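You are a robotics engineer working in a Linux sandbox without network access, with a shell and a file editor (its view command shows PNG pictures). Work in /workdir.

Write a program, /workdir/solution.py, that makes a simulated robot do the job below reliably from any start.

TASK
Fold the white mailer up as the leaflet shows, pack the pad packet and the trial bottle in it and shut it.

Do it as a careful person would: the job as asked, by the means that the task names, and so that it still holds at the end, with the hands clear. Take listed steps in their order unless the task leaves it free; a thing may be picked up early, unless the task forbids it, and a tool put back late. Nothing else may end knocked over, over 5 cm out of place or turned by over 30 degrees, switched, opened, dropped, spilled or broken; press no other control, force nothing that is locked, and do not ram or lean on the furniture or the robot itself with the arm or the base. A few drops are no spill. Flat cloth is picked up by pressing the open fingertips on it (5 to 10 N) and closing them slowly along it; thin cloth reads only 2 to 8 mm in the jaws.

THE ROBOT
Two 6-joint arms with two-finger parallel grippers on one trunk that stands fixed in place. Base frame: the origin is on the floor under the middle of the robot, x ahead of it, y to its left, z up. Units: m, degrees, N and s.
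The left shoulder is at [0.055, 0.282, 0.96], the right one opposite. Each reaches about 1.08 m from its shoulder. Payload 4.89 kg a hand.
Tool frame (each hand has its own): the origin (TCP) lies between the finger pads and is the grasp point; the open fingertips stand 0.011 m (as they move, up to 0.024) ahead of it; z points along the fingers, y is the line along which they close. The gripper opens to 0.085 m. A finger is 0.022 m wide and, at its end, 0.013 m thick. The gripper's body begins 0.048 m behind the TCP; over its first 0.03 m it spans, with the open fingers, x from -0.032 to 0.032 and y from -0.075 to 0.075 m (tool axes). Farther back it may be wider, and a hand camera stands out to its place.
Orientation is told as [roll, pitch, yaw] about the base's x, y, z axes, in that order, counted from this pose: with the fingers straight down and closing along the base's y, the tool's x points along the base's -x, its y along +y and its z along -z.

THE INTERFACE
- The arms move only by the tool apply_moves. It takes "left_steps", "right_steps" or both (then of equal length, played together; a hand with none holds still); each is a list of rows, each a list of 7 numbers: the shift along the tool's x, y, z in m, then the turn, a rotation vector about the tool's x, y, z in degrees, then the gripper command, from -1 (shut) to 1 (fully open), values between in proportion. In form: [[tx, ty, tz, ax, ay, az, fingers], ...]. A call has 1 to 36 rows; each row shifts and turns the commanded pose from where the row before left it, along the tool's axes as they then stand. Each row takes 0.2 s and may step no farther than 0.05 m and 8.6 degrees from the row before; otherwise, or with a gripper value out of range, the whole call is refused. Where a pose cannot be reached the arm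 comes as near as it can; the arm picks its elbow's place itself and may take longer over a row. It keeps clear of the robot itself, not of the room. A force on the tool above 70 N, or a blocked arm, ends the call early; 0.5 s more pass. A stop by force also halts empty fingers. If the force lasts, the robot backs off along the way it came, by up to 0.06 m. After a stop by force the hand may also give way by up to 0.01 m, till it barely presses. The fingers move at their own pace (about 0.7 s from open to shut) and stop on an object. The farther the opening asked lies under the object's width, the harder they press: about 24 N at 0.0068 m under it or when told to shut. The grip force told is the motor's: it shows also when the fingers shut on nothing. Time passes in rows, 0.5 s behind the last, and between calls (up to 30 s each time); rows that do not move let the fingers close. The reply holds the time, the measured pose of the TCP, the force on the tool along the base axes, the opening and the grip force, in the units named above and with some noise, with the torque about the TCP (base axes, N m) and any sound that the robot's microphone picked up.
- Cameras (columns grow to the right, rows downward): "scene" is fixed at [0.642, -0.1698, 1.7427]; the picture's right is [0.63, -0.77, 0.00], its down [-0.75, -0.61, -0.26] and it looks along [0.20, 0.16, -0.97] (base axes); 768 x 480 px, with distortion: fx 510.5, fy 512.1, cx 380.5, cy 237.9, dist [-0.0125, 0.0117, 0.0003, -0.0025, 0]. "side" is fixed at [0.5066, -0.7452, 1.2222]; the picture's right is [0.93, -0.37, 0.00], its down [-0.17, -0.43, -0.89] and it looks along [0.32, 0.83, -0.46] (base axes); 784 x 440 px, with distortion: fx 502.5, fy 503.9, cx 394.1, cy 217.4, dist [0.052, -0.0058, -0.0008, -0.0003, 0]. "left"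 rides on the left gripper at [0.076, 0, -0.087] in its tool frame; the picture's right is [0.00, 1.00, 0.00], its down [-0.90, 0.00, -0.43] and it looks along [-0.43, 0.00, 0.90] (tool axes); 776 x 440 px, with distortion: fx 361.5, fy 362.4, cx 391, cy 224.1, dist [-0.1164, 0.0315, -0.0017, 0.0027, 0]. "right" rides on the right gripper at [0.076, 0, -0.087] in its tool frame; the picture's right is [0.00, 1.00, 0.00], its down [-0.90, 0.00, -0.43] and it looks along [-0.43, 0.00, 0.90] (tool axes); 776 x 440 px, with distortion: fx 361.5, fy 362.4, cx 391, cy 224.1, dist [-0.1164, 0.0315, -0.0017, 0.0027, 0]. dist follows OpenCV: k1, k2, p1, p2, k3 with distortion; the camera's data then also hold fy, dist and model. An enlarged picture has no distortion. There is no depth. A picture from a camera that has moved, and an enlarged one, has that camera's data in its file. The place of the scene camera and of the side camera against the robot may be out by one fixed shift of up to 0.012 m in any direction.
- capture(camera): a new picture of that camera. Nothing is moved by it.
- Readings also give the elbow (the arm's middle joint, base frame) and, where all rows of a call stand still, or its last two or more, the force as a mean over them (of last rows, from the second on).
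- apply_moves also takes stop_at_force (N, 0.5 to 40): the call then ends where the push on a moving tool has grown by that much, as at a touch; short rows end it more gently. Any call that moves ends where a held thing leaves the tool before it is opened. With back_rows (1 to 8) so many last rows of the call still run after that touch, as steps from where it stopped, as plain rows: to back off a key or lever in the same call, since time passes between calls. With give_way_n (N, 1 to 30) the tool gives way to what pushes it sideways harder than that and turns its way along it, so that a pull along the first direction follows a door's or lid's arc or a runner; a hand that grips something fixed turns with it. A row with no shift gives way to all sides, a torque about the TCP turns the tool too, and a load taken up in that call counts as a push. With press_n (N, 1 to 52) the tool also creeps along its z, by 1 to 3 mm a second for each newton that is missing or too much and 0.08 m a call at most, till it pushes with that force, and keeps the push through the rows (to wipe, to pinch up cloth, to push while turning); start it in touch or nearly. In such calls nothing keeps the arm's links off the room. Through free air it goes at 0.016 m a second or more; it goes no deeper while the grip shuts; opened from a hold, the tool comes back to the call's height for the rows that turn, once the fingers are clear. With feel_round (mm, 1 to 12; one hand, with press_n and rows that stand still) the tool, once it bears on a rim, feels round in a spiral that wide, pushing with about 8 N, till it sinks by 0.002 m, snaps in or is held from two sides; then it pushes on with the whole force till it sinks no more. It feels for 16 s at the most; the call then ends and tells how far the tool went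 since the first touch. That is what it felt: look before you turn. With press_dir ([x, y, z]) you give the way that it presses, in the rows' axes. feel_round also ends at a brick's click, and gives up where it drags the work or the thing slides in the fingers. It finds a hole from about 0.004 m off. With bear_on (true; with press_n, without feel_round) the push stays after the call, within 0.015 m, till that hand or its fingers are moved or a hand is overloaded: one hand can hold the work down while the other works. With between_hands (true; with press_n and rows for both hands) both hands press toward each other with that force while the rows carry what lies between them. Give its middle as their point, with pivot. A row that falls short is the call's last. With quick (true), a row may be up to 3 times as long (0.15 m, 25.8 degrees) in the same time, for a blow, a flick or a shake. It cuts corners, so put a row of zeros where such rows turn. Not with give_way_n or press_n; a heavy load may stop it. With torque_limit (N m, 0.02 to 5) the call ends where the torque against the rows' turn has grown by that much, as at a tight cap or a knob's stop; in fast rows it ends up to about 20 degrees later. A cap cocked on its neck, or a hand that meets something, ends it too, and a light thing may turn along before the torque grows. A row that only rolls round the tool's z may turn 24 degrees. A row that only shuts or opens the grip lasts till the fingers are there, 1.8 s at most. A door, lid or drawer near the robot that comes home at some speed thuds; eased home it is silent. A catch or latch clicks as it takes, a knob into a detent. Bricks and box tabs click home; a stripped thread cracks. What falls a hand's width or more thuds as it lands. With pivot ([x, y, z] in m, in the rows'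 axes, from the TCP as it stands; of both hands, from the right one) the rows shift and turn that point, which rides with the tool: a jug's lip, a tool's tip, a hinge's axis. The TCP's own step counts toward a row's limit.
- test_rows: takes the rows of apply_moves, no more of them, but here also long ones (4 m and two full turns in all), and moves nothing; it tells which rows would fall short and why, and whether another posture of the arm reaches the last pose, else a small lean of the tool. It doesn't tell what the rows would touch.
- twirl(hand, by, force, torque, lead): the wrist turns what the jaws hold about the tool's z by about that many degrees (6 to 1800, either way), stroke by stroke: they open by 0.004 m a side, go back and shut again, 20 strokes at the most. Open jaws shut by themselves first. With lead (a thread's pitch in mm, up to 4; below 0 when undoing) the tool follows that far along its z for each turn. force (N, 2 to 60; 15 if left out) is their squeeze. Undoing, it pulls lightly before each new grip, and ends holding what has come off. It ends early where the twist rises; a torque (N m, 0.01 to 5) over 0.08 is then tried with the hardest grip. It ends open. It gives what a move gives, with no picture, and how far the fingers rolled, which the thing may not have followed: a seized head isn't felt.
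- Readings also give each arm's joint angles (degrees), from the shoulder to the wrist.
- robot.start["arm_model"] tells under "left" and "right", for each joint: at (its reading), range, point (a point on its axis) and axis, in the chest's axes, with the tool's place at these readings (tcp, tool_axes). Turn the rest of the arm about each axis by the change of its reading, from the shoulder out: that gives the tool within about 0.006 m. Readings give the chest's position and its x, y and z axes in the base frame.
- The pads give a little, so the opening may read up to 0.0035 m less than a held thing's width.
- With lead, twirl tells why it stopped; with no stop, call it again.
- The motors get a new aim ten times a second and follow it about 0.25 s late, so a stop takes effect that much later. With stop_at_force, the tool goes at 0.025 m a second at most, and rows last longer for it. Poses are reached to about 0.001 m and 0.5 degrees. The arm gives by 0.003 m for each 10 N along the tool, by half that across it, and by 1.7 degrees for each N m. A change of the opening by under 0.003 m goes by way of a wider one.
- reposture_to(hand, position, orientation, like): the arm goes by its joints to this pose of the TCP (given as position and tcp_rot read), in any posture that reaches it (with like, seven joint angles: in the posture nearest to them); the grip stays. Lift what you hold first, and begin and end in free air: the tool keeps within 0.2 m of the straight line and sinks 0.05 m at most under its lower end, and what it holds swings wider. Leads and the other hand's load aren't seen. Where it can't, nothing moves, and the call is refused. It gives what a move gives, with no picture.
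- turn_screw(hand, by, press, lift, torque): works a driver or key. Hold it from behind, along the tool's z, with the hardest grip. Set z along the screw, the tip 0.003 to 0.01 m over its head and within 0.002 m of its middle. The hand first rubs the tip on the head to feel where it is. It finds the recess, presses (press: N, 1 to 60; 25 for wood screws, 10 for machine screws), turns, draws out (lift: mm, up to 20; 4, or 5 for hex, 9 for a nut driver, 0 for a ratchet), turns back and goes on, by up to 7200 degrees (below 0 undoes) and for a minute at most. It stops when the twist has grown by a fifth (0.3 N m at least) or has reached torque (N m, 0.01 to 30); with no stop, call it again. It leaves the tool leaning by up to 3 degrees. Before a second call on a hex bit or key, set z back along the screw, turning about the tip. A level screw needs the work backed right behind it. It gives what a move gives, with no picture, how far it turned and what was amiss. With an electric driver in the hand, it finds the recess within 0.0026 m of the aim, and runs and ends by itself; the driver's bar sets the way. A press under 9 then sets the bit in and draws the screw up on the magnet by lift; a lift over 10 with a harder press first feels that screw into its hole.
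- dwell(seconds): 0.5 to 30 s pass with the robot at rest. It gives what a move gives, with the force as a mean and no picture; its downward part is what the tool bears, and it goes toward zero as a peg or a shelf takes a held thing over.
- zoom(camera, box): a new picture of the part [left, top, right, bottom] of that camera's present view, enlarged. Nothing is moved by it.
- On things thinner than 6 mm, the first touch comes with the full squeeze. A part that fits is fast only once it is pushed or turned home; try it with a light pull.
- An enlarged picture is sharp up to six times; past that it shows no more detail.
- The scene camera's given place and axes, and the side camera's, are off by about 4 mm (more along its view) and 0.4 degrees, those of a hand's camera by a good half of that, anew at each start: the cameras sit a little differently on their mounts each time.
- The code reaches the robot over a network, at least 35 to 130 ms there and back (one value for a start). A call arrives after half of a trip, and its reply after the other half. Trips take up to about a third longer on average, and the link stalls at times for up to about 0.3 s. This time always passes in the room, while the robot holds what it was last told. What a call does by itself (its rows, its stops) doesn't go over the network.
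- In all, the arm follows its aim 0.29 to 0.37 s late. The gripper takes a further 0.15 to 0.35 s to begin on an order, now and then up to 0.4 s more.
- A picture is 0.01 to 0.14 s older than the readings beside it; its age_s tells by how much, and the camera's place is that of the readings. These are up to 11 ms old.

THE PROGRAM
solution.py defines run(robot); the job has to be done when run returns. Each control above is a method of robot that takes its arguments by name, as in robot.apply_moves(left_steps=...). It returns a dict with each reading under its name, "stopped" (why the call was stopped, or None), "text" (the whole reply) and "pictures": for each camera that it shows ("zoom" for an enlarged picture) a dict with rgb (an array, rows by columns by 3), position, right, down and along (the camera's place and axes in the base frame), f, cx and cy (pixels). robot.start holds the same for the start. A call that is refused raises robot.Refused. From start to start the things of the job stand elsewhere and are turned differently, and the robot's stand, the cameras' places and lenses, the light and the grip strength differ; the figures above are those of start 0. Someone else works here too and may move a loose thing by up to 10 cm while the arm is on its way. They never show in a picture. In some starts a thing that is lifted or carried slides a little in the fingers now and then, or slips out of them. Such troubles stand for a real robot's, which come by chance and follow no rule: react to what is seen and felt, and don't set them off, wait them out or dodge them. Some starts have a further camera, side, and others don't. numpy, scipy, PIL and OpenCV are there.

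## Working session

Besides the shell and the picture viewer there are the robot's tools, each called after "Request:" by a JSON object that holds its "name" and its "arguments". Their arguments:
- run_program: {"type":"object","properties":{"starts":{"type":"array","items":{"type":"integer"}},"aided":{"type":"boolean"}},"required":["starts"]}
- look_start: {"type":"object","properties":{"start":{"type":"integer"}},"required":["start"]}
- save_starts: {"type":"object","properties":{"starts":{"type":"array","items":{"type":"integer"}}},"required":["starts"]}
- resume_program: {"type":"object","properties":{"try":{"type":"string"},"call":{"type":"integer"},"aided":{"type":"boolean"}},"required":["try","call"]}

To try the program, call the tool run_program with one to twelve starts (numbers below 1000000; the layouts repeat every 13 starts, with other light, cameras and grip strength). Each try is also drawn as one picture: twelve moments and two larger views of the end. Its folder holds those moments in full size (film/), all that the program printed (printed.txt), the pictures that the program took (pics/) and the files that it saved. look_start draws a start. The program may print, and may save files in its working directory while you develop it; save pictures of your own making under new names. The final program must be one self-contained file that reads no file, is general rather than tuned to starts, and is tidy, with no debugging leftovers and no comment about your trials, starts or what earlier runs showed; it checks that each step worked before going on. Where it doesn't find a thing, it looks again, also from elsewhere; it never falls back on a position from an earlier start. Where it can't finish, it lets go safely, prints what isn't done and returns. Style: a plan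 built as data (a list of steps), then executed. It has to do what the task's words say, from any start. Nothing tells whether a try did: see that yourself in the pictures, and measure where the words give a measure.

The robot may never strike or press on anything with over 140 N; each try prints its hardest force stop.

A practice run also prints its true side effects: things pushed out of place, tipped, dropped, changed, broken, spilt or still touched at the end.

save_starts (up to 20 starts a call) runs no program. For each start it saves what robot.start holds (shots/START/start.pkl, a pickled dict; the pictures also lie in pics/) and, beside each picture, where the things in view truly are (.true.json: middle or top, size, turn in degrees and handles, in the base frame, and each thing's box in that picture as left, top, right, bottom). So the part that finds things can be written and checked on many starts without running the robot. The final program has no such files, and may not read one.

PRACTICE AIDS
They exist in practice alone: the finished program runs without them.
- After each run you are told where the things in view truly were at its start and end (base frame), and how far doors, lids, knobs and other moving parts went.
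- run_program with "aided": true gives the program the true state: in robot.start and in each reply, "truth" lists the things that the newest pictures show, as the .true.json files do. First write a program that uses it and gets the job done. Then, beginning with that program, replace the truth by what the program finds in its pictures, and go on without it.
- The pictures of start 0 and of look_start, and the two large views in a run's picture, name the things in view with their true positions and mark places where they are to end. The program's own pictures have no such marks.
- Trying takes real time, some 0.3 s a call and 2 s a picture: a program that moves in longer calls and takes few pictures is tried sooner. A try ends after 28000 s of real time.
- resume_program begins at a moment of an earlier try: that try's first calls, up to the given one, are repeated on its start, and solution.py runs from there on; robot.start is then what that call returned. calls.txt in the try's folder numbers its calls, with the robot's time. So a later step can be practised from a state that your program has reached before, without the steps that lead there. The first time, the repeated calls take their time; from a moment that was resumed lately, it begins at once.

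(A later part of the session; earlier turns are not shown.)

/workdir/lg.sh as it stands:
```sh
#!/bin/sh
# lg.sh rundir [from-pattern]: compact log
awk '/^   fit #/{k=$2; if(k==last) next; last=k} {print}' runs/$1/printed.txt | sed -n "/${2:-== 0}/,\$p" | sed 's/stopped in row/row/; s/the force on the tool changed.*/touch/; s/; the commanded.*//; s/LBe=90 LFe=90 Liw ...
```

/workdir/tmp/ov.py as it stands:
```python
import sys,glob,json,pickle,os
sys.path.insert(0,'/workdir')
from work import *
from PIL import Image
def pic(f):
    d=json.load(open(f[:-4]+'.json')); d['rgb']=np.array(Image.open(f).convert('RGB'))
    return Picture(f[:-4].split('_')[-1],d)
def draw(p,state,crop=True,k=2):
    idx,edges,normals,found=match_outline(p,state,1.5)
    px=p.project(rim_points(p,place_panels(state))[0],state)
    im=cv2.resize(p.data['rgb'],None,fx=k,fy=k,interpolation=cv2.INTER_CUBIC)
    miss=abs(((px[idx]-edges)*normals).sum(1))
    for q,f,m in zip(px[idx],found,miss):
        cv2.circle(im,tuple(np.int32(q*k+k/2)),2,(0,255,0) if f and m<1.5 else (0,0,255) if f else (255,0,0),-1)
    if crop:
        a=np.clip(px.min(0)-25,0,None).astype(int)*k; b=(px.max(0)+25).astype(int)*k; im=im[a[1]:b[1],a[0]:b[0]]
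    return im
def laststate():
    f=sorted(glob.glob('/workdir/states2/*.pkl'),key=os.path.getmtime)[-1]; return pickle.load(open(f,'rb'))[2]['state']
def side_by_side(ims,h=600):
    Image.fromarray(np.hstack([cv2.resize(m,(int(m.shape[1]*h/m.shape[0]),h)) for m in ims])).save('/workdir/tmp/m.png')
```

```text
   detail 0.014 right
   detail 0.170 left
   saw scene trial bottle [697.1 -27.8] [ 0.9 -0.2] -3.0
   saw right trial bottle [697.8 -27.8] [ 0.2 -0.2] 0.2
   force 291 [ 0.7 -0.2  0. ] [ 3.6 -3.  15.9]
   stop 292 stopped in row 4 (right hand): the force on the tool changed by as much as was asked; the commanded pose now l
FAILED Trouble('the trial bottle is not seen') [('pack', 'self.carry_in(name, filled)'), ('carry_in', 'hand, grasp = self.pick(name)'), ('pick', 'require(self.find(name), f"the {name} is not seen")')]
Bw=89 Fw=89 LBe=90 LFe=90 Liw=91 Low=90 Lwt=88 RBe=90 RFe=90 Riw=83 Row=90 Rwt=97

start 108: the program ran to its end; ended at 697 s after 395 calls; force stops 0; side effects: none; picture: runs/059_start108/film.png
truly, at the start (base frame, m): white mailer middle [0.749, 0.106, 0.741], turned -92.0 degrees; pad packet middle [0.916, 0.352, 0.749], turned -1.0 degrees; white mailer inside top [0.753, 0.106, 0.742], turned -92.0 degrees; trial bottle middle [0.661, -0.228, 0.75], turned -73.0 degrees; white mailer right inner wall middle [0.743, -0.08, 0.741], turned to 0.0 degrees (shut 90.0, open 0.0); white mailer right front ear middle [0.662, 0.002, 0.741], turned to -0.0 degrees (shut 90.0, open 0.0); white mailer right wall top middle [0.744, -0.046, 0.741], turned to 0.0 degrees (shut 90.0, open 0.0); white mailer right outer wall middle [0.745, -0.012, 0.741], turned to -0.0 degrees (shut 90.0, open 0.0); white mailer left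 inner wall middle [0.755, 0.292, 0.741], turned to 0.0 degrees (shut 90.0, open 0.0); white mailer left front ear middle [0.668, 0.216, 0.741], turned to -0.0 degrees (shut 90.0, open 0.0); white mailer left wall top middle [0.754, 0.259, 0.741], turned to 0.0 degrees (shut 90.0, open 0.0); white mailer left outer wall middle [0.753, 0.224, 0.741], turned to -0.0 degrees (shut 90.0, open 0.0); white mailer front wall middle [0.664, 0.109, 0.741], turned to 0.0 degrees (shut 90.0, open 0.0); white mailer right back ear middle [0.829, -0.003, 0.741], turned to 0.0 degrees (shut 90.0, open 0.0)
truly, at the end (base frame, m): white mailer middle [0.692, -0.001, 0.741], turned -100.0 degrees; pad packet middle [0.701, 0.031, 0.751], turned -9.0 degrees; white mailer inside top [0.696, -0.002, 0.742], turned -100.0 degrees; trial bottle middle [0.689, -0.043, 0.752], turned -10.0 degrees
truly, parts that move: white mailer right inner wall turns from 90 (shut) to 0 (open) degrees: 0 at the start, -0.1 to 105.4 on the way, 91.1 at the end; white mailer right front ear turns from 90 (shut) to 0 (open) degrees: -0 at the start, -0 to 161.3 on the way, 89.5 at the end; white mailer right wall top turns from 90 (shut) to 0 (open) degrees: 0 at the start, 0 to 104 on the way, 88.2 at the end; white mailer right outer wall turns from 90 (shut) to 0 (open) degrees: -0 at the start, -3.7 to 90.4 on the way, 89.6 at the end; white mailer left inner wall turns from 90 (shut) to 0 (open) degrees: 0 at the start, 0 to 105.4 on the way, 91.5 at the end; white mailer left front ear turns from 90 (shut) to 0 (open) degrees: -0 at the start, -0 to 161.4 on the way, 89.5 at the end; white mailer left wall top turns from 90 (shut) to 0 (open) degrees: 0 at the start, 0 to 102.9 on the way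, 88.2 at the end; white mailer left outer wall turns from 90 (shut) to 0 (open) degrees: -0 at the start, -0 to 90.5 on the way, 89.6 at the end
5 -0.5] tilt 0 | LFe=90 Liw=92 Llidwg=87 Low=90 Lwt=88 lid=36 RFe=90 Riw=91 Rlidwg=88 Row=90 Rwt=88 tuck=58
  .359 L1310 ('r', array([ 1., -1., -0.]), 0.1) [-0.9 -0.5  0.7] 0.5 0 Bw=89 Fw=88 Llidwg=87 Lwt=88 lid=36 RBe=90 RFe=90 Riw=91 Rlidwg=88 Row=90 Rwt=88 tuck=58
  .361 L1311 ('r', array([1., 0., 0.]), 0.1) [-0.7 -3.4  0.7] 0.5 0 Bw=89 Fw=88 Llidwg=88 Lwt=88 lid=45 RBe=90 RFe=90 Riw=91 Rlidwg=88 Row=90 Rwt=88 tuck=58
  .363 L1313 ('l', array([ 1., -1.,  0.]), 0.1) [-0.7 -3.4  0.7] 0.5 0 Bw=89 Fw=88 Llidwg=88 Lwt=88 lid=45 RBe=90 RFe=90 Riw=91 Rlidwg=88 Row=90 Rwt=88 tuck=58
  .365 L1314 ('l', array([-0., -2., -0.]), 0.1) [1.6 7.7 0.7] -4.5 0 Bw=89 Fw=88 LFe=90 Liw=92 Llidwg=88 Lwt=88 lid=51 RBe=90 Riw=91 Rlidwg=88 Rwt=88 tuck=109
  .367 L1315 ('l', array([ 0., -1., -1.]), 0.1) ('r', array([-0.,  2.,  3.]), 0.1) [2.7 5.8 0.7] -5.5 0 Bw=89 Fw=88 LFe=90 Llidwg=88 Lwt=88 lid=68 RBe=90 Riw=91 Rlidwg=89 Row=90 Rwt=88 tuck=107
  .369 L1319 ('l', array([ 0., -0.,  0.]), 0.1) [3.7 5.8 0.7] -5.5 0 Bw=89 Fw=87 Llidwg=88 Lwt=88 lid=69 RBe=90 RFe=90 Riw=91 Rlidwg=89 Row=90 Rwt=88 tuck=101
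  .371 L1320 ('l', array([-0., -0.,  0.]), 84.8) [3.7 5.8 0.7] -5.5 0 Bw=89 Fw=87 Liw=92 Llidwg=88 Lwt=88 lid=69 RBe=90 Riw=91 Rlidwg=89 Row=90 Rwt=88 tuck=101
   share 0.00 left flap
== 30 press the lid shut  call 373 t=666.4 real=1111 drift [-1.2 -0.1  1.5] [ 0.8 -0.2 -0.3] w 84.8 0.1
   fit #379 q=0.77 [692.9  -1.4 740.3 -98.8] {} err [0.1 1.9 0.2] tilt 0 | Bw=89 Fw=87 LBe=90 LFe=90 Liw=92 Llidwg=89 Low=90 Lwt=88 lid=69 RBe=90 RFe=90 Riw=91 Rlidwg=89 Row=90 Rwt=88 tuck=101
   share 0.00 left lid
   share 0.00 left flap
   share 0.00 left left wing
   share 0.00 right lid
   share 0.00 right flap
   share 0.00 right right wing
== 31 square the box up  call 380 t=675.6 real=1126 drift [-1.1 -0.2  1.5] [1.  0.1 0.2] w 84.8 84.7
   fit #390 q=0.77 [692.4  -1.7 740.3 -99.8] {} err [0.6 0.5 0.2] tilt 0 | Bw=89 Fw=87 LBe=90 LFe=90 Liw=92 Llidwg=89 Low=90 Lwt=88 lid=69 RBe=90 RFe=90 Riw=91 Rlidwg=89 Row=90 Rwt=88 tuck=101
   share 0.00 left lid
   share 0.00 left flap
   share 0.00 left left wing
   share 0.00 right lid
   share 0.00 right flap
   share 0.00 right right wing
== 32 take the hands away  call 391 t=693.2 real=1150 drift [-0.1 -0.3  0.8] [ 0.6  0.1 -0.1] w 85.2 85.1
END Bw=89 Fw=87 LBe=90 LFe=90 Liw=92 Llidwg=89 Low=90 Lwt=88 lid=69 RBe=90 RFe=90 Riw=91 Rlidwg=89 Row=90 Rwt=88 tuck=101 {'pad packet': array([-33.7,   2.9,  10.7]), 'trial bottle': array([41.3,  3.7, 11.7])}

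start 110: the program ran to its end; ended at 649 s after 373 calls; force stops 0; side effects: none; picture: runs/059_start110/film.png
truly, at the start (base frame, m): white mailer middle [0.787, 0.079, 0.741], turned -67.0 degrees; pad packet middle [0.725, 0.424, 0.749], turned 166.0 degrees; white mailer inside top [0.791, 0.08, 0.742], turned -67.0 degrees; trial bottle middle [0.794, -0.194, 0.75], turned -30.0 degrees; white mailer left inner wall middle [0.714, 0.25, 0.741], turned to 0.0 degrees (shut 90.0, open 0.0); white mailer left wall top middle [0.727, 0.219, 0.741], turned to 0.0 degrees (shut 90.0, open 0.0); white mailer left outer wall middle [0.741, 0.187, 0.741], turned to -0.0 degrees (shut 90.0, open 0.0); white mailer left back ear middle [0.822, 0.21, 0.741], turned to 0.0 degrees (shut 90.0, open 0.0); white mailer left front ear middle [0.668, 0.144, 0.741], turned to -0.0 degrees (shut 90.0, open 0.0); white mailer left lid wing middle [0.904, 0.24, 0.741], turned to 0.0 degrees (shut 90.0, open 0.0); white mailer right front ear middle [0.753, -0.053, 0.741], turned to -0.0 degrees (shut 90.0, open 0.0); white mailer back wall middle [0.866, 0.113, 0.741], turned to -0.0 degrees (shut 90.0, open 0.0); white mailer front wall middle [0.709, 0.045, 0.741], turned to 0.0 degrees (shut 90.0, open 0.0); white mailer lid middle [0.943, 0.146, 0.741], turned to -0.0 degrees (shut 90.0, open 0.0); white mailer right wall top middle [0.847, -0.061, 0.741], turned to 0.0 degrees (shut 90.0, open 0.0); white mailer right inner wall middle [0.861, -0.092, 0.741], turned to 0.0 degrees (shut 90.0, open 0.0)
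truly, at the end (base frame, m): white mailer middle [0.687, -0.006, 0.741], turned -96.0 degrees; pad packet middle [0.694, 0.027, 0.751], turned 175.0 degrees; white mailer inside top [0.691, -0.006, 0.742], turned -96.0 degrees; trial bottle middle [0.685, -0.049, 0.752], turned -7.0 degrees
truly, parts that move: white mailer left inner wall turns from 90 (shut) to 0 (open) degrees: 0 at the start, 0 to 106 on the way, 91.2 at the end; white mailer left wall top turns from 90 (shut) to 0 (open) degrees: 0 at the start, 0 to 103.6 on the way, 88.5 at the end; white mailer left outer wall turns from 90 (shut) to 0 (open) degrees: -0 at the start, -0 to 90.4 on the way, 89.6 at the end; white mailer left back ear turns from 90 (shut) to 0 (open) degrees: 0 at the start, 0 to 160.7 on the way, 89.5 at the end; white mailer left front ear turns from 90 (shut) to 0 (open) degrees: -0 at the start, -0 to 163 on the way, 89.5 at the end; white mailer left lid wing turns from 90 (shut) to 0 (open) degrees: 0 at the start, 0 to 105.4 on the way, 88.8 at the end; white mailer right front ear turns from 90 (shut) to 0 (open) degrees: -0 at the start, -0 to 160 on the way, 89.5 at the end; white mailer back wall turns from 90 (shut) to 0 (open) degrees: -0 at the start, -0 to 145.3 on the way, 91.2 at the end
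ilt 0 | LFe=90 Liw=91 Llidwg=88 Low=90 Lwt=89 lid=35 RFe=90 Riw=92 Rlidwg=89 Row=90 Rwt=87 tuck=61
  .337 L1310 ('r', array([ 0.,  0., -0.]), 0.0) [-0.1  0.9  1. ] -0.1 0 Bw=91 Fw=90 Llidwg=88 Lwt=89 lid=35 RBe=90 RFe=90 Riw=92 Rlidwg=89 Row=90 Rwt=87 tuck=61
  .339 L1311 ('r', array([-0., -0.,  1.]), 0.0) [-0.1 -1.1  1. ] -0.1 0 Bw=91 Fw=90 Llidwg=88 Lwt=89 lid=46 RBe=90 RFe=90 Riw=92 Rlidwg=89 Row=90 Rwt=87 tuck=61
  .341 L1313 ('l', array([0., 0., 0.]), 0.0) [-0.1 -1.1  1. ] -0.1 0 Bw=91 Fw=90 Llidwg=88 Lwt=88 lid=46 RBe=90 RFe=90 Riw=92 Rlidwg=89 Row=90 Rwt=87 tuck=61
  .343 L1314 ('l', array([-0., -0., -0.]), 0.0) [2.8 9.  1. ] -4.1 0 Bw=91 Fw=90 LFe=90 Llidwg=88 Lwt=88 lid=51 RBe=90 Riw=92 Rlidwg=89 Row=90 Rwt=87 tuck=110
  .345 L1315 ('l', array([ 1., -2., -1.]), 0.0) ('r', array([0., 1., 4.]), 0.0) [ 4.8 10.   1. ] -5.1 0 Bw=91 Fw=90 LFe=90 Llidwg=88 Lwt=88 lid=68 RBe=90 Riw=92 Rlidwg=89 Row=90 Rwt=87 tuck=105
  .347 L1319 ('l', array([0., 1., 0.]), 0.0) [ 4.8 10.   1. ] -5.1 0 Bw=91 Fw=90 Llidwg=88 Lwt=88 lid=68 RBe=90 RFe=90 Riw=92 Rlidwg=89 Row=90 Rwt=87 tuck=105
  .349 L1320 ('l', array([-0., -1.,  0.]), 85.1) [4.8 9.  1. ] -5.1 0 Bw=91 Fw=90 Llidwg=88 Lwt=88 lid=68 RBe=90 RFe=90 Riw=92 Rlidwg=89 Row=90 Rwt=87 tuck=105
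   share 0.00 left flap
== 30 press the lid shut  call 351 t=618.9 real=1111 drift [-1.9 -0.3  0.8] [ 2.7 -1.6  0.1] w 85.1 0.0
   fit #357 q=0.67 [689.3  -6.7 740.  -95.9] {} err [0.7 0.4 0.1] tilt 0 | Bw=91 Fw=90 LBe=90 LFe=90 Liw=91 Llidwg=89 Low=90 Lwt=88 lid=68 RBe=90 RFe=90 Riw=92 Rlidwg=89 Row=90 Rwt=87 tuck=105
   share 0.00 left lid
   share 0.00 left flap
   share 0.00 left left wing
   share 0.00 right lid
   share 0.00 right flap
   share 0.00 right right wing
== 31 square the box up  call 358 t=628.3 real=1128 drift [-0.7 -0.9  0.9] [ 2.2 -4.2  1. ] w 85.1 85.2
   fit #368 q=0.68 [687.1  -6.8 740.  -96.3] {} err [ 0.8  0.2 -0.3] tilt 0 | Bw=91 Fw=90 LBe=90 LFe=90 Liw=91 Llidwg=89 Low=90 Lwt=88 lid=68 RBe=90 RFe=90 Riw=92 Rlidwg=89 Row=90 Rwt=87 tuck=105
   share 0.00 left lid
   share 0.00 left flap
   share 0.00 left left wing
   share 0.00 right lid
   share 0.00 right flap
   share 0.00 right right wing
== 32 take the hands away  call 369 t=645.6 real=1151 drift [-0.3 -0.6  1.7] [ 2.2 -2.8 -1.3] w 85.0 85.4
END Bw=91 Fw=90 LBe=90 LFe=90 Liw=91 Llidwg=89 Low=90 Lwt=88 lid=68 RBe=90 RFe=90 Riw=92 Rlidwg=89 Row=90 Rwt=87 tuck=105 {'pad packet': array([-34.4,   3.2,  11. ]), 'trial bottle': array([42.1,  2.5, 12. ])}

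start 111: the program ran to its end; ended at 649 s after 379 calls; force stops 0; side effects: none; picture: runs/059_start111/film.png
truly, at the start (base frame, m): white mailer middle [0.73, -0.014, 0.741], turned -75.0 degrees; pad packet middle [0.825, 0.251, 0.749], turned -54.0 degrees; white mailer inside top [0.734, -0.013, 0.742], turned -75.0 degrees; trial bottle middle [0.737, -0.279, 0.75], turned 171.0 degrees; white mailer right inner wall middle [0.78, -0.194, 0.741], turned to 0.0 degrees (shut 90.0, open 0.0); white mailer right wall top middle [0.771, -0.161, 0.741], turned to 0.0 degrees (shut 90.0, open 0.0); white mailer right front ear middle [0.678, -0.14, 0.741], turned to -0.0 degrees (shut 90.0, open 0.0); white mailer right outer wall middle [0.762, -0.128, 0.741], turned to -0.0 degrees (shut 90.0, open 0.0); white mailer left front ear middle [0.621, 0.067, 0.741], turned to -0.0 degrees (shut 90.0, open 0.0); white mailer left inner wall middle [0.681, 0.165, 0.741], turned to 0.0 degrees (shut 90.0, open 0.0); white mailer left wall top middle [0.69, 0.133, 0.741], turned to 0.0 degrees (shut 90.0, open 0.0); white mailer left outer wall middle [0.699, 0.1, 0.741], turned to -0.0 degrees (shut 90.0, open 0.0); white mailer right back ear middle [0.84, -0.095, 0.741], turned to 0.0 degrees (shut 90.0, open 0.0); white mailer front wall middle [0.648, -0.037, 0.741], turned to 0.0 degrees (shut 90.0, open 0.0); white mailer left back ear middle [0.783, 0.111, 0.741], turned to 0.0 degrees (shut 90.0, open 0.0); white mailer right lid wing middle [0.922, -0.067, 0.741], turned to 0.0 degrees (shut 90.0, open 0.0)
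truly, at the end (base frame, m): white mailer middle [0.691, -0.001, 0.741], turned -99.0 degrees; pad packet middle [0.7, 0.032, 0.751], turned -9.0 degrees; white mailer inside top [0.695, -0.001, 0.742], turned -99.0 degrees; trial bottle middle [0.688, -0.04, 0.752], turned 168.0 degrees
truly, parts that move: white mailer right inner wall turns from 90 (shut) to 0 (open) degrees: 0 at the start, 0 to 103 on the way, 91.3 at the end; white mailer right wall top turns from 90 (shut) to 0 (open) degrees: 0 at the start, 0 to 103.7 on the way, 88 at the end; white mailer right front ear turns from 90 (shut) to 0 (open) degrees: -0 at the start, -0 to 161.1 on the way, 89.5 at the end; white mailer right outer wall turns from 90 (shut) to 0 (open) degrees: -0 at the start, -3.8 to 90.4 on the way, 89.6 at the end; white mailer left front ear turns from 90 (shut) to 0 (open) degrees: -0 at the start, -0 to 165.8 on the way, 89.5 at the end; white mailer left inner wall turns from 90 (shut) to 0 (open) degrees: 0 at the start, 0 to 105.9 on the way, 90.9 at the end; white mailer left wall top turns from 90 (shut) to 0 (open) degrees: 0 at the start, 0 to 100.9 on the way, 88.7 at the end; white mailer left outer wall turns from 90 (shut) to 0 (open) degrees: -0 at the start, -0 to 90.4 on the way, 89.6 at the end
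0.7] tilt 0 | LBe=90 LFe=90 Liw=91 Llidwg=87 Low=90 Lwt=89 lid=36 Riw=91 Rlidwg=89 Row=90 Rwt=88 tuck=59
  .343 L1310 ('r', array([-0.,  0., -1.]), 0.2) [-0.6 -0.6  1. ] 0.7 0 Bw=89 Fw=88 Llidwg=87 Lwt=89 lid=36 RBe=90 RFe=90 Riw=91 Rlidwg=89 Row=90 Rwt=88 tuck=59
  .345 L1311 ('r', array([1., 1., 1.]), 0.2) [-0.5 -2.6  1. ] 0.7 0 Bw=89 Fw=88 Llidwg=88 Lwt=89 lid=45 RBe=90 RFe=90 Riw=91 Rlidwg=89 Row=90 Rwt=88 tuck=59
  .347 L1313 ('l', array([-0., -0.,  1.]), 0.0) [-0.4 -3.6  1. ] 0.7 0 Bw=89 Fw=88 Llidwg=88 Lwt=89 lid=45 RBe=90 RFe=90 Riw=91 Rlidwg=89 Row=90 Rwt=88 tuck=59
  .349 L1314 ('l', array([ 0., -2.,  1.]), 0.0) [1.9 7.6 1. ] -4.3 0 Bw=89 Fw=88 LFe=90 Liw=91 Llidwg=88 Lwt=89 lid=51 RBe=90 Riw=91 Rlidwg=89 Rwt=88 tuck=108
  .351 L1315 ('l', array([-0., -2., -0.]), 0.0) ('r', array([-0.,  2.,  2.]), 0.2) [2.9 6.6 1. ] -5.3 0 Bw=89 Fw=88 LFe=90 Llidwg=88 Lwt=89 lid=68 RBe=90 Riw=91 Rlidwg=89 Row=90 Rwt=88 tuck=108
  .353 L1319 ('l', array([-0., -1.,  0.]), 0.0) [1.9 6.6 1. ] -5.3 0 Bw=89 Fw=88 Llidwg=88 Lwt=89 lid=69 RBe=90 RFe=90 Riw=91 Rlidwg=89 Row=90 Rwt=88 tuck=102
  .355 L1320 ('l', array([-0., -0.,  0.]), 85.2) [1.9 6.6 1. ] -5.3 0 Bw=89 Fw=88 Llidwg=88 Lwt=89 lid=69 RBe=90 RFe=90 Riw=91 Rlidwg=89 Row=90 Rwt=88 tuck=102
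   share 0.00 left flap
== 30 press the lid shut  call 357 t=618.5 real=1075 drift [-1.3  0.2  1. ] [0.6 0.2 0.6] w 85.2 0.2
   fit #363 q=0.75 [691.6  -0.8 740.  -98.5] {} err [-0.4  1.6 -0.5] tilt 0 | Bw=89 Fw=88 LBe=90 LFe=90 Liw=91 Llidwg=89 Low=90 Lwt=89 lid=69 RBe=90 RFe=90 Riw=91 Rlidwg=89 Row=90 Rwt=88 tuck=102
   share 0.00 left lid
   share 0.00 left flap
   share 0.00 left left wing
   share 0.00 right lid
   share 0.00 right flap
   share 0.00 right right wing
== 31 square the box up  call 364 t=627.6 real=1089 drift [-1.3  0.4  0.8] [ 0.9 -0.8  0.2] w 85.2 85.0
   fit #374 q=0.78 [690.6  -1.  740.  -99.5] {} err [ 0.  -0.4 -0.5] tilt 0 | Bw=89 Fw=88 LBe=90 LFe=90 Liw=91 Llidwg=89 Low=90 Lwt=89 lid=69 RBe=90 RFe=90 Riw=91 Rlidwg=89 Row=90 Rwt=88 tuck=102
   share 0.00 left lid
   share 0.00 left flap
   share 0.00 left left wing
   share 0.00 right lid
   share 0.00 right flap
   share 0.00 right right wing
== 32 take the hands away  call 375 t=645.3 real=1115 drift [-0.8  0.4  0. ] [0.6 0.4 1.2] w 85.1 85.4
END Bw=89 Fw=88 LBe=90 LFe=90 Liw=91 Llidwg=89 Low=90 Lwt=89 lid=69 RBe=90 RFe=90 Riw=91 Rlidwg=89 Row=90 Rwt=88 tuck=102 {'pad packet': array([-34.1,   3.9,  11. ]), 'trial bottle': array([38.9,  3.9, 12. ])}

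start 113: the program ran to its end; ended at 700 s after 398 calls; force stops 0; side effects: none; picture: runs/059_start113/film.png
truly, at the start (base frame, m): white mailer middle [0.786, -0.057, 0.741], turned -117.0 degrees; pad packet middle [0.783, 0.223, 0.749], turned -80.0 degrees; white mailer inside top [0.79, -0.059, 0.742], turned -117.0 degrees; trial bottle middle [0.825, -0.472, 0.75], turned 46.0 degrees; white mailer front wall middle [0.711, -0.018, 0.741], turned to 0.0 degrees (shut 90.0, open 0.0); white mailer left front ear middle [0.76, 0.076, 0.741], turned to -0.0 degrees (shut 90.0, open 0.0); white mailer right inner wall middle [0.702, -0.223, 0.741], turned to 0.0 degrees (shut 90.0, open 0.0); white mailer right front ear middle [0.663, -0.114, 0.741], turned to -0.0 degrees (shut 90.0, open 0.0); white mailer right wall top middle [0.717, -0.193, 0.741], turned to 0.0 degrees (shut 90.0, open 0.0); white mailer left outer wall middle [0.84, 0.048, 0.741], turned to -0.0 degrees (shut 90.0, open 0.0); white mailer left wall top middle [0.856, 0.078, 0.741], turned to 0.0 degrees (shut 90.0, open 0.0); white mailer right outer wall middle [0.733, -0.162, 0.741], turned to -0.0 degrees (shut 90.0, open 0.0); white mailer right back ear middle [0.812, -0.191, 0.741], turned to 0.0 degrees (shut 90.0, open 0.0); white mailer left inner wall middle [0.871, 0.109, 0.741], turned to 0.0 degrees (shut 90.0, open 0.0); white mailer right lid wing middle [0.892, -0.225, 0.741], turned to 0.0 degrees (shut 90.0, open 0.0)
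truly, at the end (base frame, m): white mailer middle [0.738, 0.0, 0.741], turned -97.0 degrees; pad packet middle [0.748, 0.035, 0.751], turned -7.0 degrees; white mailer inside top [0.742, -0.001, 0.742], turned -97.0 degrees; trial bottle middle [0.737, -0.043, 0.752], turned -9.0 degrees
truly, parts that move: white mailer front wall turns from 90 (shut) to 0 (open) degrees: 0 at the start, -67.6 to 91.2 on the way, 90 at the end; white mailer left front ear turns from 90 (shut) to 0 (open) degrees: -0 at the start, -0 to 164.1 on the way, 89.5 at the end; white mailer right inner wall turns from 90 (shut) to 0 (open) degrees: 0 at the start, 0 to 105 on the way, 91.2 at the end; white mailer right front ear turns from 90 (shut) to 0 (open) degrees: -0 at the start, -0 to 163 on the way, 89.5 at the end; white mailer right wall top turns from 90 (shut) to 0 (open) degrees: 0 at the start, 0 to 103.2 on the way, 88.2 at the end; white mailer left outer wall turns from 90 (shut) to 0 (open) degrees: -0 at the start, -0 to 90.4 on the way, 89.6 at the end; white mailer left wall top turns from 90 (shut) to 0 (open) degrees: 0 at the start, 0 to 103.9 on the way, 88.9 at the end; white mailer right outer wall turns from 90 (shut) to 0 (open) degrees: -0 at the start, -3.9 to 90.4 on the way, 89.6 at the end
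] tilt 0 | LBe=90 LFe=90 Liw=91 Llidwg=87 Low=90 Lwt=89 lid=36 Riw=91 Rlidwg=89 Row=90 Rwt=88 tuck=60
  .362 L1310 ('r', array([0., 0., 0.]), 0.0) [-0.3  0.6  1. ] -0.0 0 Bw=90 Fw=90 Llidwg=87 Lwt=89 lid=36 RBe=90 RFe=90 Riw=91 Rlidwg=89 Row=90 Rwt=88 tuck=60
  .364 L1311 ('r', array([1., 1., 1.]), 0.0) [-0.2 -2.4  1. ] -0.0 0 Bw=90 Fw=90 LBe=90 Llidwg=88 Lwt=89 lid=44 RBe=90 Riw=91 Rlidwg=89 Row=90 Rwt=88 tuck=60
  .366 L1313 ('l', array([-1.,  0., -1.]), 0.1) [-0.2 -2.4  1. ] -0.0 0 Bw=90 Fw=90 LBe=90 Llidwg=88 Lwt=89 lid=44 RBe=90 Riw=91 Rlidwg=89 Row=90 Rwt=88 tuck=60
  .368 L1314 ('l', array([-0., -2.,  1.]), 0.1) [2.5 7.7 1. ] -5.0 0 Bw=90 Fw=90 LFe=90 Liw=91 Llidwg=88 Lwt=89 lid=51 RBe=90 Riw=91 Rlidwg=89 Rwt=88 tuck=110
  .370 L1315 ('l', array([-0., -2., -1.]), 0.1) ('r', array([-1.,  2.,  3.]), 0.0) [3.5 5.7 1. ] -5.0 0 Bw=90 Fw=90 LFe=90 Llidwg=88 Lwt=89 lid=67 RBe=90 Riw=91 Rlidwg=89 Row=90 Rwt=88 tuck=110
  .372 L1319 ('l', array([ 1.,  0., -0.]), 0.1) [4.5 5.7 1. ] -5.0 0 Bw=90 Fw=90 Liw=91 Llidwg=88 Lwt=89 lid=68 RBe=90 Riw=91 Rlidwg=89 Row=90 Rwt=88 tuck=104
  .374 L1320 ('l', array([-0., -0., -1.]), 84.8) [4.5 5.7 1. ] -5.0 0 Bw=90 Fw=90 Liw=91 Llidwg=88 Lwt=89 lid=68 RBe=90 Riw=91 Rlidwg=89 Row=90 Rwt=88 tuck=104
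   share 0.00 left flap
== 30 press the lid shut  call 376 t=668.8 real=1190 drift [-1.2 -0.1  0.1] [ 1.1 -0.1  0.5] w 84.8 0.0
   fit #382 q=0.66 [739.5   1.1 740.  -96.8] {} err [-1.2  0.4  0.2] tilt 0 | Bw=90 Fw=90 LBe=90 LFe=90 Liw=91 Llidwg=89 Low=90 Lwt=89 lid=68 RBe=90 RFe=90 Riw=91 Rlidwg=89 Row=90 Rwt=88 tuck=104
   share 0.00 left lid
   share 0.00 left flap
   share 0.00 left left wing
   share 0.00 right lid
   share 0.00 right flap
   share 0.00 right right wing
== 31 square the box up  call 383 t=678.1 real=1206 drift [-1.2 -0.4  0.1] [ 1.1 -0.8 -0.2] w 84.8 85.4
   fit #393 q=0.69 [737.5   1.1 740.  -97.1] {} err [-1.  -0.6 -0.1] tilt 0 | Bw=90 Fw=90 LBe=90 LFe=90 Liw=91 Llidwg=89 Low=90 Lwt=89 lid=68 RBe=90 RFe=90 Riw=91 Rlidwg=89 Row=90 Rwt=88 tuck=104
   share 0.00 left lid
   share 0.01 left flap
   share 0.00 left left wing
   share 0.00 right lid
   share 0.00 right flap
   share 0.00 right right wing
== 32 take the hands away  call 394 t=695.5 real=1231 drift [-1.4  0.7  1.2] [1.  0.1 0.1] w 85.1 84.7
END Bw=90 Fw=90 LBe=90 LFe=90 Liw=91 Llidwg=89 Low=90 Lwt=89 lid=68 RBe=90 RFe=90 Riw=91 Rlidwg=89 Row=90 Rwt=88 tuck=104 {'pad packet': array([-34.9,   6.2,  11. ]), 'trial bottle': array([43.8,  4.9, 12. ])}
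```

```bash
cd /workdir
./lg.sh 059_start5 '== 18' 190 | sed 's/[LR][BF]e=[0-9]* //g; s/[LR]\(iw\|ow\|wt\)=[0-9]* //g; s/array//g' | head -60
```

```text
== 18 steady the box at the right  call 292 t=492.3 real=829 w 85.4 85.0
   fit #296 q=0.59 [735.5   1.1 740.2 -89.8] {'B': 90} err [ 0.9 -0.5  0.2] tilt 0 | Bw=89 Fw=89 Lok Rok
== 19 crease the left wing  call 300 t=504.3 real=842 w 85.4 6.6
   fit #303 q=0.54 [735.2   1.5 740.2 -89.8] {'B': 90} err [ 1.5 -0.8  0.2] tilt 0 | Bw=89 Fw=89 Lok Rwt=90
   fit #308 q=0.55 [734.9   1.8 740.2 -90.1] {'B': 88} err [ 1.2 -1.1 -0.1] tilt 0 | Bw=89 Fw=89 Lok Rwt=90
   share 0.00 left left wing
== 20 let go of the right wall  call 309 t=525.9 real=884 w 85.1 6.6
== 21 steady the box at the left  call 313 t=532.0 real=889 w 85.1 30.2
   fit #317 q=0.60 [735.5   1.4 740.2 -90.3] {'B': 88} err [ 1.6 -0.5 -0.3] tilt 0 | Bw=89 Fw=89 Llidwg=59 Rwt=90
== 22 crease the right wing  call 321 t=546.3 real=908 w 6.9 85.3
   fit #324 q=0.50 [734.6  -1.9 740.2 -89.8] {'B': 88} err [ 1.9 -1.4  0.2] tilt 0 | Bw=89 Fw=89 Llidwg=59 Rwt=90
   fit #329 q=0.44 [733.9  -2.  740.2 -89.7] {'B': 89} err [ 2.  -1.1  0.3] tilt 0 | Bw=89 Fw=89 Llidwg=59 Rok
   share 0.00 right right wing
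== 23 take hold of the lid  call 330 t=568.2 real=945 w 6.9 85.2
== 24 let go of the left wall  call 335 t=581.4 real=964 w 6.9 5.5
== 25 tuck the wings in  call 339 t=587.7 real=973 w 30.3 5.5
   share 0.00 left left wing
== 26 crease the flap  call 346 t=608.5 real=1007 w 60.1 5.1
== 27 let go of the lid  call 349 t=620.2 real=1028 w 0.0 5.4
  .351 L1243 ('r', ([0., 0., 4.]), 5.4) [-0.   4.1  0.8] -3.3 0 Bw=89 Fw=88 Llidwg=88 lid=63 Rlidwg=172 tuck=55
  .353 L1243 ('r', ([ 1., -0., -0.]), 5.4) [-1.   5.1  0.8] -2.3 0 Bw=89 Fw=88 Llidwg=88 lid=40 Rlidwg=172 tuck=55
  .355 L1279 ('r', ([-1., -0.,  1.]), 36.5) [-3.   4.1  0.8] -3.3 0 Bw=89 Fw=88 Llidwg=88 lid=40 Rlidwg=121 tuck=55
  .357 L1281 ('r', ([1., 0., 0.]), 36.5) [-1.   3.1  0.8] -4.3 0 Fw=88 Llidwg=88 lid=38 Rlidwg=103 tuck=55
== 28 set the right wing square  call 358 t=631.9 real=1051 w 0.0 36.5
  .360 L775 ('l', ([ 1.,  1., -1.]), 85.3) ('r', ([-1., -1., -0.]), 85.1) [-1.   3.1  0.8] -4.3 0 Llidwg=88 lid=38 Rlidwg=103 Rwt=8
   fit #363 q=0.66 [736.6  -1.2 740.2 -93.8] {'lid': 38, 'flap': 54} err [ 0.2 -0.4  0.2] tilt 0 | Llidwg=88 lid=38 Rlidwg=103 tuck=55
  .365 L1292 ('l', ([1., 0., 0.]), 0.3) [-0.2  0.4  0.8] -0.2 0 Fw=88 Llidwg=88 lid=38 Rlidwg=103 tuck=55
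  .367 L1293 ('l', ([-0.,  0., -1.]), 0.3) [-0.2  0.4  0.8] -0.2 0 Bw=89 Fw=88 Llidwg=88 lid=38 Rlidwg=103 tuck=55
  .369 L1294 ('l', ([-2.,  0., -0.]), 0.3) [-0.2  0.4  0.8] 0.8 0 Bw=89 Fw=88 Llidwg=88 lid=37 Rlidwg=88 tuck=55
  .371 L1295 ('l', ([-0.,  0.,  1.]), 0.3) [-0.2  0.4  0.8] 0.8 0 Fw=88 Llidwg=88 lid=37 Rlidwg=88 tuck=55
  .373 L1296 ('l', ([-0.,  1.,  0.]), 0.3) [-0.2  0.4  0.8] 0.8 0 Llidwg=88 lid=37 Rlidwg=88 tuck=55
== 29 tuck the flap in  call 374 t=651.6 real=1080 w 0.3 85.1
  .376 L775 ('l', ([-0.,  0.,  0.]), 85.4) ('r', ([-1., -0., -1.]), 85.1) [-0.2  0.4  0.8] 0.8 0 Llidwg=88 lid=37 Rlidwg=88 
   fit #379 q=0.66 [736.3  -1.3 740.2 -93.4] {'lid': 38, 'flap': 55} err [ 0.4 -0.7 -0.4] tilt 0 | Llidwg=88 lid=37 Rlidwg=88 tuck=55
  .381 L1310 ('r', ([0., 0., 1.]), 0.0) [-0.4  0.7  0.8] 0.4 0 Bw=89 Fw=88 Llidwg=88 lid=37 Rlidwg=88 tuck=55
  .383 L1311 ('r', ([1., 1., 0.]), 0.0) [ 0.7 -1.3  0.8] 0.4 0 Bw=89 Fw=88 Llidwg=88 lid=45 Rlidwg=88 tuck=55
  .385 L1313 ('l', ([-1.,  1.,  1.]), 0.0) [ 0.8 -2.3  0.8] 0.4 0 Bw=90 Fw=88 Llidwg=88 lid=45 Rlidwg=88 tuck=55
  .387 L1314 ('l', ([-1., -3.,  0.]), 0.0) [ 5.8 14.   0.8] -7.6 0 Bw=90 Fw=88 Llidwg=88 lid=54 Rlidwg=88 tuck=102
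   force 388 [-6.1  2.2  6.4] [12.9  2.2 17.9]
  .389 L1315 ('l', ([-2., -6.,  6.]), 0.0) ('r', ([-3., 13., 18.]), 0.0) [ 6.9 13.1  0.8] -7.6 0 Bw=91 Fw=84 Llidwg=88 lid=58 Rlidwg=88 tu
  .391 L1319 ('l', ([-0.,  0.,  0.]), 0.0) [ 8.  12.2  0.8] -8.6 0 Bw=91 Fw=83 Llidwg=88 lid=68 Rlidwg=89 tuck=56
  .393 L1320 ('l', ([-0., -0., -0.]), 84.9) [ 8.  11.2  0.8] -8.6 0 Bw=91 Fw=83 Llidwg=88 lid=68 Rlidwg=89 tuck=56
   share 0.97 left flap
  .396 L1324 ('r', ([0., 0., 0.]), 0.0) [ 8.  11.2  0.8] -8.6 0 Bw=91 Llidwg=88 lid=46 Rlidwg=89 tuck=56
  .398 L775 ('l', ([-1., -0., -1.]), 84.9) ('r', ([-0., -0.,  0.]), 85.0) [ 8.  11.2  0.8] -8.6 0 Llidwg=88 lid=46 Rlidwg=89 Rwt=89
   fit #401 q=0.62 [ 745.9   -9.1  740.2 -101.3] {'lid': 48, 'flap': 53} err [-0.6 -1.3  0.7] tilt 0 | Llidwg=88 lid=46 Rlidwg=89 tuck
  .403 L1310 ('r', ([-0.,  0., -1.]), 0.0) [0.6 1.3 0.8] -0.7 0 Bw=91 Fw=83 Llidwg=88 lid=46 Rlidwg=89 tuck=56
  .405 L1311 ('r', ([0., 1., 0.]), 0.0) [-0.3  1.1  0.8] 0.3 0 Bw=91 Fw=83 Llidwg=88 lid=46 Rlidwg=89 tuck=56
  .407 L1313 ('l', ([ 0., -1., -0.]), 0.0) [-0.1  0.1  0.8] 0.3 0 Bw=91 Fw=84 Llidwg=88 lid=46 Rlidwg=89 tuck=56
  .409 L1314 ('l', ([-1., -1.,  1.]), 0.0) [ 6.3 18.7  0.8] -8.7 0 Bw=91 Fw=84 Llidwg=88 lid=56 Rlidwg=89 tuck=94
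  .411 L1315 ('l', ([ 1., -0., -0.]), 0.0) ('r', ([0., 0., 0.]), 0.0) [ 8.5 23.2  0.8] -10.7 0 Bw=91 Fw=84 Llidwg=89 lid=71 Rlidwg=89 tuck
  .413 L1319 ('l', ([ 0., -0.,  0.]), 0.0) [ 8.5 23.2  0.8] -10.7 0 Bw=91 Fw=84 Llidwg=89 lid=71 Rlidwg=89 tuck=56
  .415 L1320 ('l', ([-0., -0.,  0.]), 85.2) [ 8.5 23.2  0.8] -10.7 0 Bw=91 Fw=84 Llidwg=89 lid=71 Rlidwg=89 tuck=56
   share 0.61 left flap
  .418 L1324 ('r', ([ 0., -0.,  1.]), 0.0) [ 8.5 23.2  0.8] -10.7 0 Bw=91 Fw=84 Llidwg=88 lid=49 Rlidwg=89 tuck=56
  .420 L775 ('l', ([0., 0., 1.]), 85.2) ('r', ([1., 1., 0.]), 85.2) [ 8.5 23.2  0.8] -10.7 0 Llidwg=88 lid=49 Rlidwg=89 tuck
   fit #423 q=0.29 [ 746.1  -14.5  740.2 -106.8] {'lid': 40, 'flap': 79} err [ -1.2 -22.2   5.2] tilt 0 | Llidwg=88 lid=49 Rlidwg=89 t
  .425 L1310 ('r', ([ 0.,  0., -0.]), 0.0) [-0.4  1.4  0.8] -0.7 0 Bw=91 Fw=84 Llidwg=88 lid=49 Rlidwg=89 tuck=56
  .427 L1311 ('r', ([-0.,  0.,  1.]), 0.0) [-0.1  0.4  0.8] 0.3 0 Bw=91 Fw=84 Llidwg=88 lid=50 Rlidwg=89 tuck=56
  .429 L1313 ('l', ([-0., -0.,  0.]), 0.0) [-0.1  0.4  0.8] 0.3 0 Bw=91 Fw=84 Llidwg=88 lid=50 Rlidwg=89 tuck=56
```

```bash
cd /workdir && ./lg.sh 059_start107 '== 14' 170 | sed 's/[LR][BF]e=[0-9]* //g; s/array//g' | head -40; sed -n '272,296p' runs/059_start107/calls.txt | cut -c1-150; ls runs/059_start107/pics | tail -22 | tr '\n' ' '
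```

```text
== 14 slide the box onto the table  call 200 t=368.8 real=670 w 2.0 85.4
== 15 let go of the box  call 202 t=373.4 real=679 w 2.0 85.4
== 16 pack the pad packet  call 206 t=379.4 real=684 w 29.9 85.4
   fit #210 q=0.54 [687.    4.6 740.1 -90.5] {'B': 90} err [ 0.4  0.  -0.5] tilt 0 | Bw=89 Fw=89 Lok Rok
   detail 0.022 right
   detail 0.025 left
   saw scene pad packet [816.7 379.8] [-0.7  0.2] 0.0
   saw scene trial bottle [ 733.9 -381.8] [ 1.1 -0.2] 0.0
   saw left pad packet [816.2 380.1] [-0.2 -0.1] 0.0
   fit #224 q=0.65 [690.    5.3 740.1 -91. ] {'B': 91} err [-0.4  2.9 -1. ] tilt 0 | Bw=89 Fw=89 Lok Rok
   fit #232 q=0.56 [687.3   4.7 740.1 -90.4] {'B': 90} err [ 0.3  0.3 -0.4] tilt 0 | Bw=89 Fw=89 Lok Rok
   detail 0.021 right
   detail 0.164 left
== 17 pack the trial bottle  call 233 t=416.8 real=731 w 85.4 85.4
   fit #237 q=0.54 [686.9   4.5 740.1 -90.4] {'B': 90} err [ 0.5 -0.1 -0.4] tilt 0 | Bw=89 Fw=89 Lok Rok
   detail 0.021 right
   detail 0.165 left
   saw scene trial bottle [ 733.9 -381.8] [ 1.1 -0.2] 0.0
   saw right trial bottle [ 735.  -382.9] [0.  0.9] 0.0
   fit #251 q=0.60 [690.6   4.3 740.1 -89.9] {'B': 91} err [0.7 3.6 0.1] tilt 0 | Bw=89 Fw=89 Lok Rok
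   stop 253 row 8 (right hand): touch
   fit #262 q=0.53 [687.3  14.5 740.1 -87.9] {'B': 90} err [ 0.5 -0.8  0.1] tilt 0 | Bw=89 Fw=89 Lok Riw=91 Row=90 Rwt=90
   detail 0.020 right
   detail 0.166 left
   saw scene trial bottle [ 733.9 -383.8] [ 2.1 -0.2] 0.0
   saw right trial bottle [ 735.9 -383.1] [ 0.1 -0.9] 0.0
   fit #276 q=0.63 [691.8  14.3 740.1 -87. ] {'B': 91} err [0.9 3.8 1. ] tilt 0 | Bw=89 Fw=89 Lok Riw=91 Row=90 Rwt=90
   stop 278 row 15 (right hand): touch
   fit #284 q=0.30 [684.   30.1 740.1 -83.4] {'B': 91} err [81.3  7.6 -5.4] tilt 0 | Bw=89 Fw=89 Lok Rok
   detail 0.014 right
   detail 0.170 left
   saw scene trial bottle [697.1 -27.8] [ 0.9 -0.2] -3.0
   saw right trial bottle [697.8 -27.8] [ 0.2 -0.2] 0.2
   force 291 [ 0.7 -0.2  0. ] [ 3.6 -3.  15.9]
   stop 292 row 4 (right hand): touch
FAILED Trouble('the trial bottle is not seen') [('pack', 'self.carry_in(name, filled)'), ('carry_in', 'hand, grasp = self.pick(name)'), ('pick', 'require(self.find(name),
Bw=89 Fw=89 Lok Riw=83 Row=90 Rwt=97
272 469.6 s apply_moves
273 471.6 s apply_moves
274 474.6 s apply_moves
275 474.7 s capture
276 474.8 s capture
277 477.5 s apply_moves
278 481.0 s apply_moves
279 482.8 s apply_moves
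280 484.5 s apply_moves
281 487.7 s apply_moves
282 487.8 s capture
283 487.9 s capture
284 488.0 s capture
285 492.2 s apply_moves
286 492.3 s capture
287 492.4 s capture
288 492.5 s capture
289 496.3 s apply_moves
290 496.4 s capture
291 497.5 s apply_moves
292 499.1 s apply_moves
293 501.8 s apply_moves
294 501.9 s capture
295 505.7 s apply_moves
296 505.8 s capture
319_right.json 319_right.png 323_right.json 323_right.png 325_scene.json 325_scene.png 326_left.json 326_left.png 327_right.json 327_right.png 329_scene.json 329_scene.png 330_left.json 330_left.png 331_right.json 331_right.png 332_scene.json 332_scene.png 333_left.json 333_left.png 334_right.json 334_right.png 
```

```bash
cd /workdir && cat tmp/fitsload.py mont.py | head -70; ls runs/059_start107/pics | awk -F_ '$1>240 && $1<310' | grep png | tr '\n' ' '; grep -c . runs/059_start107/calls.txt; for r in runs/059_*; do echo $r; ./lg.sh $(basename $r) '== 16' 100 | sed '/== 18/,$d' | grep -E 'fit|stop' | sed 's/.*q=/q=/; s/\[[^]]*\] {/{/; s/tilt.*//' | tr '\n' ';'; echo; done
```

```text
import sys,glob,pickle,os
sys.path.insert(0,'/workdir'); sys.path.insert(0,'/workdir/tmp')
from ov import *
def load(f):
    pics,state,spread,yaws,T,bench=pickle.load(open(f,'rb'))
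    return [Picture(c,d) for c,d in pics],state,spread,yaws,T,bench and Frame(*bench[1:])
FILES=sorted(glob.glob('/workdir/fits/*.pkl'))
import sys,glob,os
from PIL import Image,ImageDraw
# usage: mont.py [rundir|last] pattern cols width [from to]
run=sys.argv[1]
if run.startswith('last'): run=sorted(glob.glob('/workdir/runs/*'),key=lambda p:int(os.path.basename(p).split('_')[0]))[-1-int(run[4:] or 0)]
elif run.isdigit(): run=glob.glob('/workdir/runs/%03d_*'%int(run))[0]
pat=sys.argv[2]; cols=int(sys.argv[3]); w=int(sys.argv[4])
fs=sorted(glob.glob(run+'/'+pat+'.png'))
if len(sys.argv)>5: fs=fs[int(sys.argv[5]):int(sys.argv[6]) if len(sys.argv)>6 else None]
if not fs: Image.new('RGB',(8,8)).save('/workdir/tmp/m.png'); sys.exit('no pictures')
ims=[Image.open(f).convert('RGB') for f in fs]
ims=[m.resize((w,int(m.height*w/m.width)),Image.LANCZOS) for m in ims]
h=max(m.height for m in ims)
W=Image.new('RGB',(w*cols,h*((len(ims)+cols-1)//cols)))
for i,m in enumerate(ims):
    ImageDraw.Draw(m).text((3,3),os.path.basename(fs[i])[:-4],fill=(255,255,0)); W.paste(m,((i%cols)*w,(i//cols)*h))
W.save('/workdir/tmp/m.png'); print(run,len(ims),W.size)
241_scene.png 242_left.png 243_right.png 245_left.png 252_scene.png 253_right.png 259_scene.png 260_left.png 261_right.png 264_scene.png 265_left.png 266_right.png 268_scene.png 269_left.png 270_right.png 272_right.png 279_scene.png 280_left.png 289_scene.png 290_left.png 291_right.png 293_scene.png 294_left.png 295_right.png 297_right.png 304_scene.png 305_left.png 305
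runs/059_start1
q=0.58 {'B': 91} err [0.2 0.  0.3] ;q=0.56 {'B': 91} err [-0.3  1.8 -0.3] ;q=0.57 {'B': 91} err [0.2 0.1 0.2] ;q=0.58 {'B': 91} err [0.1 0.1 0.3] ;   stop 241 row 10 (right hand): the held thing left the tool;q=0.60 {'B': 91} err [0.4 0.5 0.4] ;q=0.55 {'B': 91} err [-0.   0.   0.2] ;q=0.61 {'B': 91} err [0.4 0.5 0.4] ;   stop 277 row 15 (right hand): touch;q=0.56 {'B': 91} err [-0.2 -0.3 -0.2] ;
runs/059_start104
q=0.54 {'B': 91} err [ 0.1 -1.3 -0. ] ;   stop 229 row 1 (left hand): the held thing left the tool;   stop 231 row 5 (left hand): touch;q=0.73 {'B': 91} err [ 0.4 -1.3 -0.2] ;   stop 246 row 15 (left hand): touch;q=0.55 {'B': 91} err [-0.2 -1.5 -0.1] ;q=0.55 {'B': 91} err [-0.  -1.5 -0.1] ;q=0.51 {'B': 91} err [ 0.7 -1.5  0.1] ;   stop 273 row 15 (right hand): touch;q=0.55 {'B': 91} err [-0.1 -1.2  0.1] ;
runs/059_start107
q=0.54 {'B': 90} err [ 0.4  0.  -0.5] ;q=0.65 {'B': 91} err [-0.4  2.9 -1. ] ;q=0.56 {'B': 90} err [ 0.3  0.3 -0.4] ;q=0.54 {'B': 90} err [ 0.5 -0.1 -0.4] ;q=0.60 {'B': 91} err [0.7 3.6 0.1] ;   stop 253 row 8 (right hand): touch;q=0.53 {'B': 90} err [ 0.5 -0.8  0.1] ;q=0.63 {'B': 91} err [0.9 3.8 1. ] ;   stop 278 row 15 (right hand): touch;q=0.30 {'B': 91} err [81.3  7.6 -5.4] ;   stop 292 row 4 (right hand): touch;
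runs/059_start108
q=0.61 {'B': 90} err [1.  0.4 0.5] ;q=0.63 {'B': 90} err [0.4 0.8 0.4] ;   stop 236 row 15 (left hand): touch;q=0.60 {'B': 90} err [1.7 0.4 0.4] ;q=0.60 {'B': 90} err [1.7 0.5 0.4] ;q=0.61 {'B': 90} err [2.4 2.3 0.7] ;   stop 263 row 15 (right hand): touch;q=0.62 {'B': 90} err [1.5 0.  0.3] ;
runs/059_start110
q=0.74 {'B': 90} err [1.1 0.7 0.3] ;q=0.70 {'B': 90} err [ 0.8 -0.   0.4] ;   stop 214 row 15 (left hand): touch;q=0.68 {'B': 90} err [1.6 0.8 0.3] ;q=0.70 {'B': 90} err [1.2 0.7 0.3] ;q=0.69 {'B': 90} err [2.1 0.7 0.4] ;q=0.72 {'B': 90} err [1.2 0.9 0.3] ;
runs/059_start111
q=0.75 {'B': 90} err [ 0.7 -0.1 -0.6] ;q=0.81 {'B': 90} err [ 0.7 -0.  -0.6] ;   stop 220 row 15 (left hand): touch;q=0.77 {'B': 90} err [ 0.7 -0.1 -0.5] ;q=0.76 {'B': 90} err [ 0.6 -0.1 -0.6] ;q=0.82 {'B': 90} err [ 0.5 -0.  -0.6] ;   stop 247 row 15 (right hand): touch;q=0.75 {'B': 90} err [ 0.5 -0.2 -0.6] ;
runs/059_start113
q=0.59 {'B': 90} err [-1.   0.9 -0.1] ;   stop 213 row 6 (left hand): the held thing left the tool;q=0.67 {'B': 90} err [-1.5  1.  -0.4] ;q=0.60 {'B': 90} err [-0.9  0.9 -0.1] ;q=0.70 {'B': 90} err [-1.5  1.  -0.3] ;   stop 239 row 15 (left hand): touch;q=0.60 {'B': 90} err [-0.7  0.1 -0.3] ;q=0.59 {'B': 90} err [-0.7  0.  -0.3] ;q=0.64 {'B': 90} err [-1.2 -0.2 -0.3] ;   stop 266 row 15 (right hand): touch;q=0.58 {'B': 90} err [-0.5  0.1  0.2] ;
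runs/059_start5
q=0.58 {'B': 90} err [ 1.1 -0.7  0.1] ;q=0.56 {'B': 90} err [ 0.8  2.1 -0.4] ;   stop 244 row 15 (left hand): touch;q=0.60 {'B': 90} err [ 1.4 -0.7  0. ] ;q=0.59 {'B': 90} err [ 1.3 -0.7  0.1] ;q=0.61 {'B': 90} err [1.9 0.2 0. ] ;   stop 285 row 15 (right hand): touch;q=0.58 {'B': 90} err [ 1.3 -0.6  0.2] ;
```

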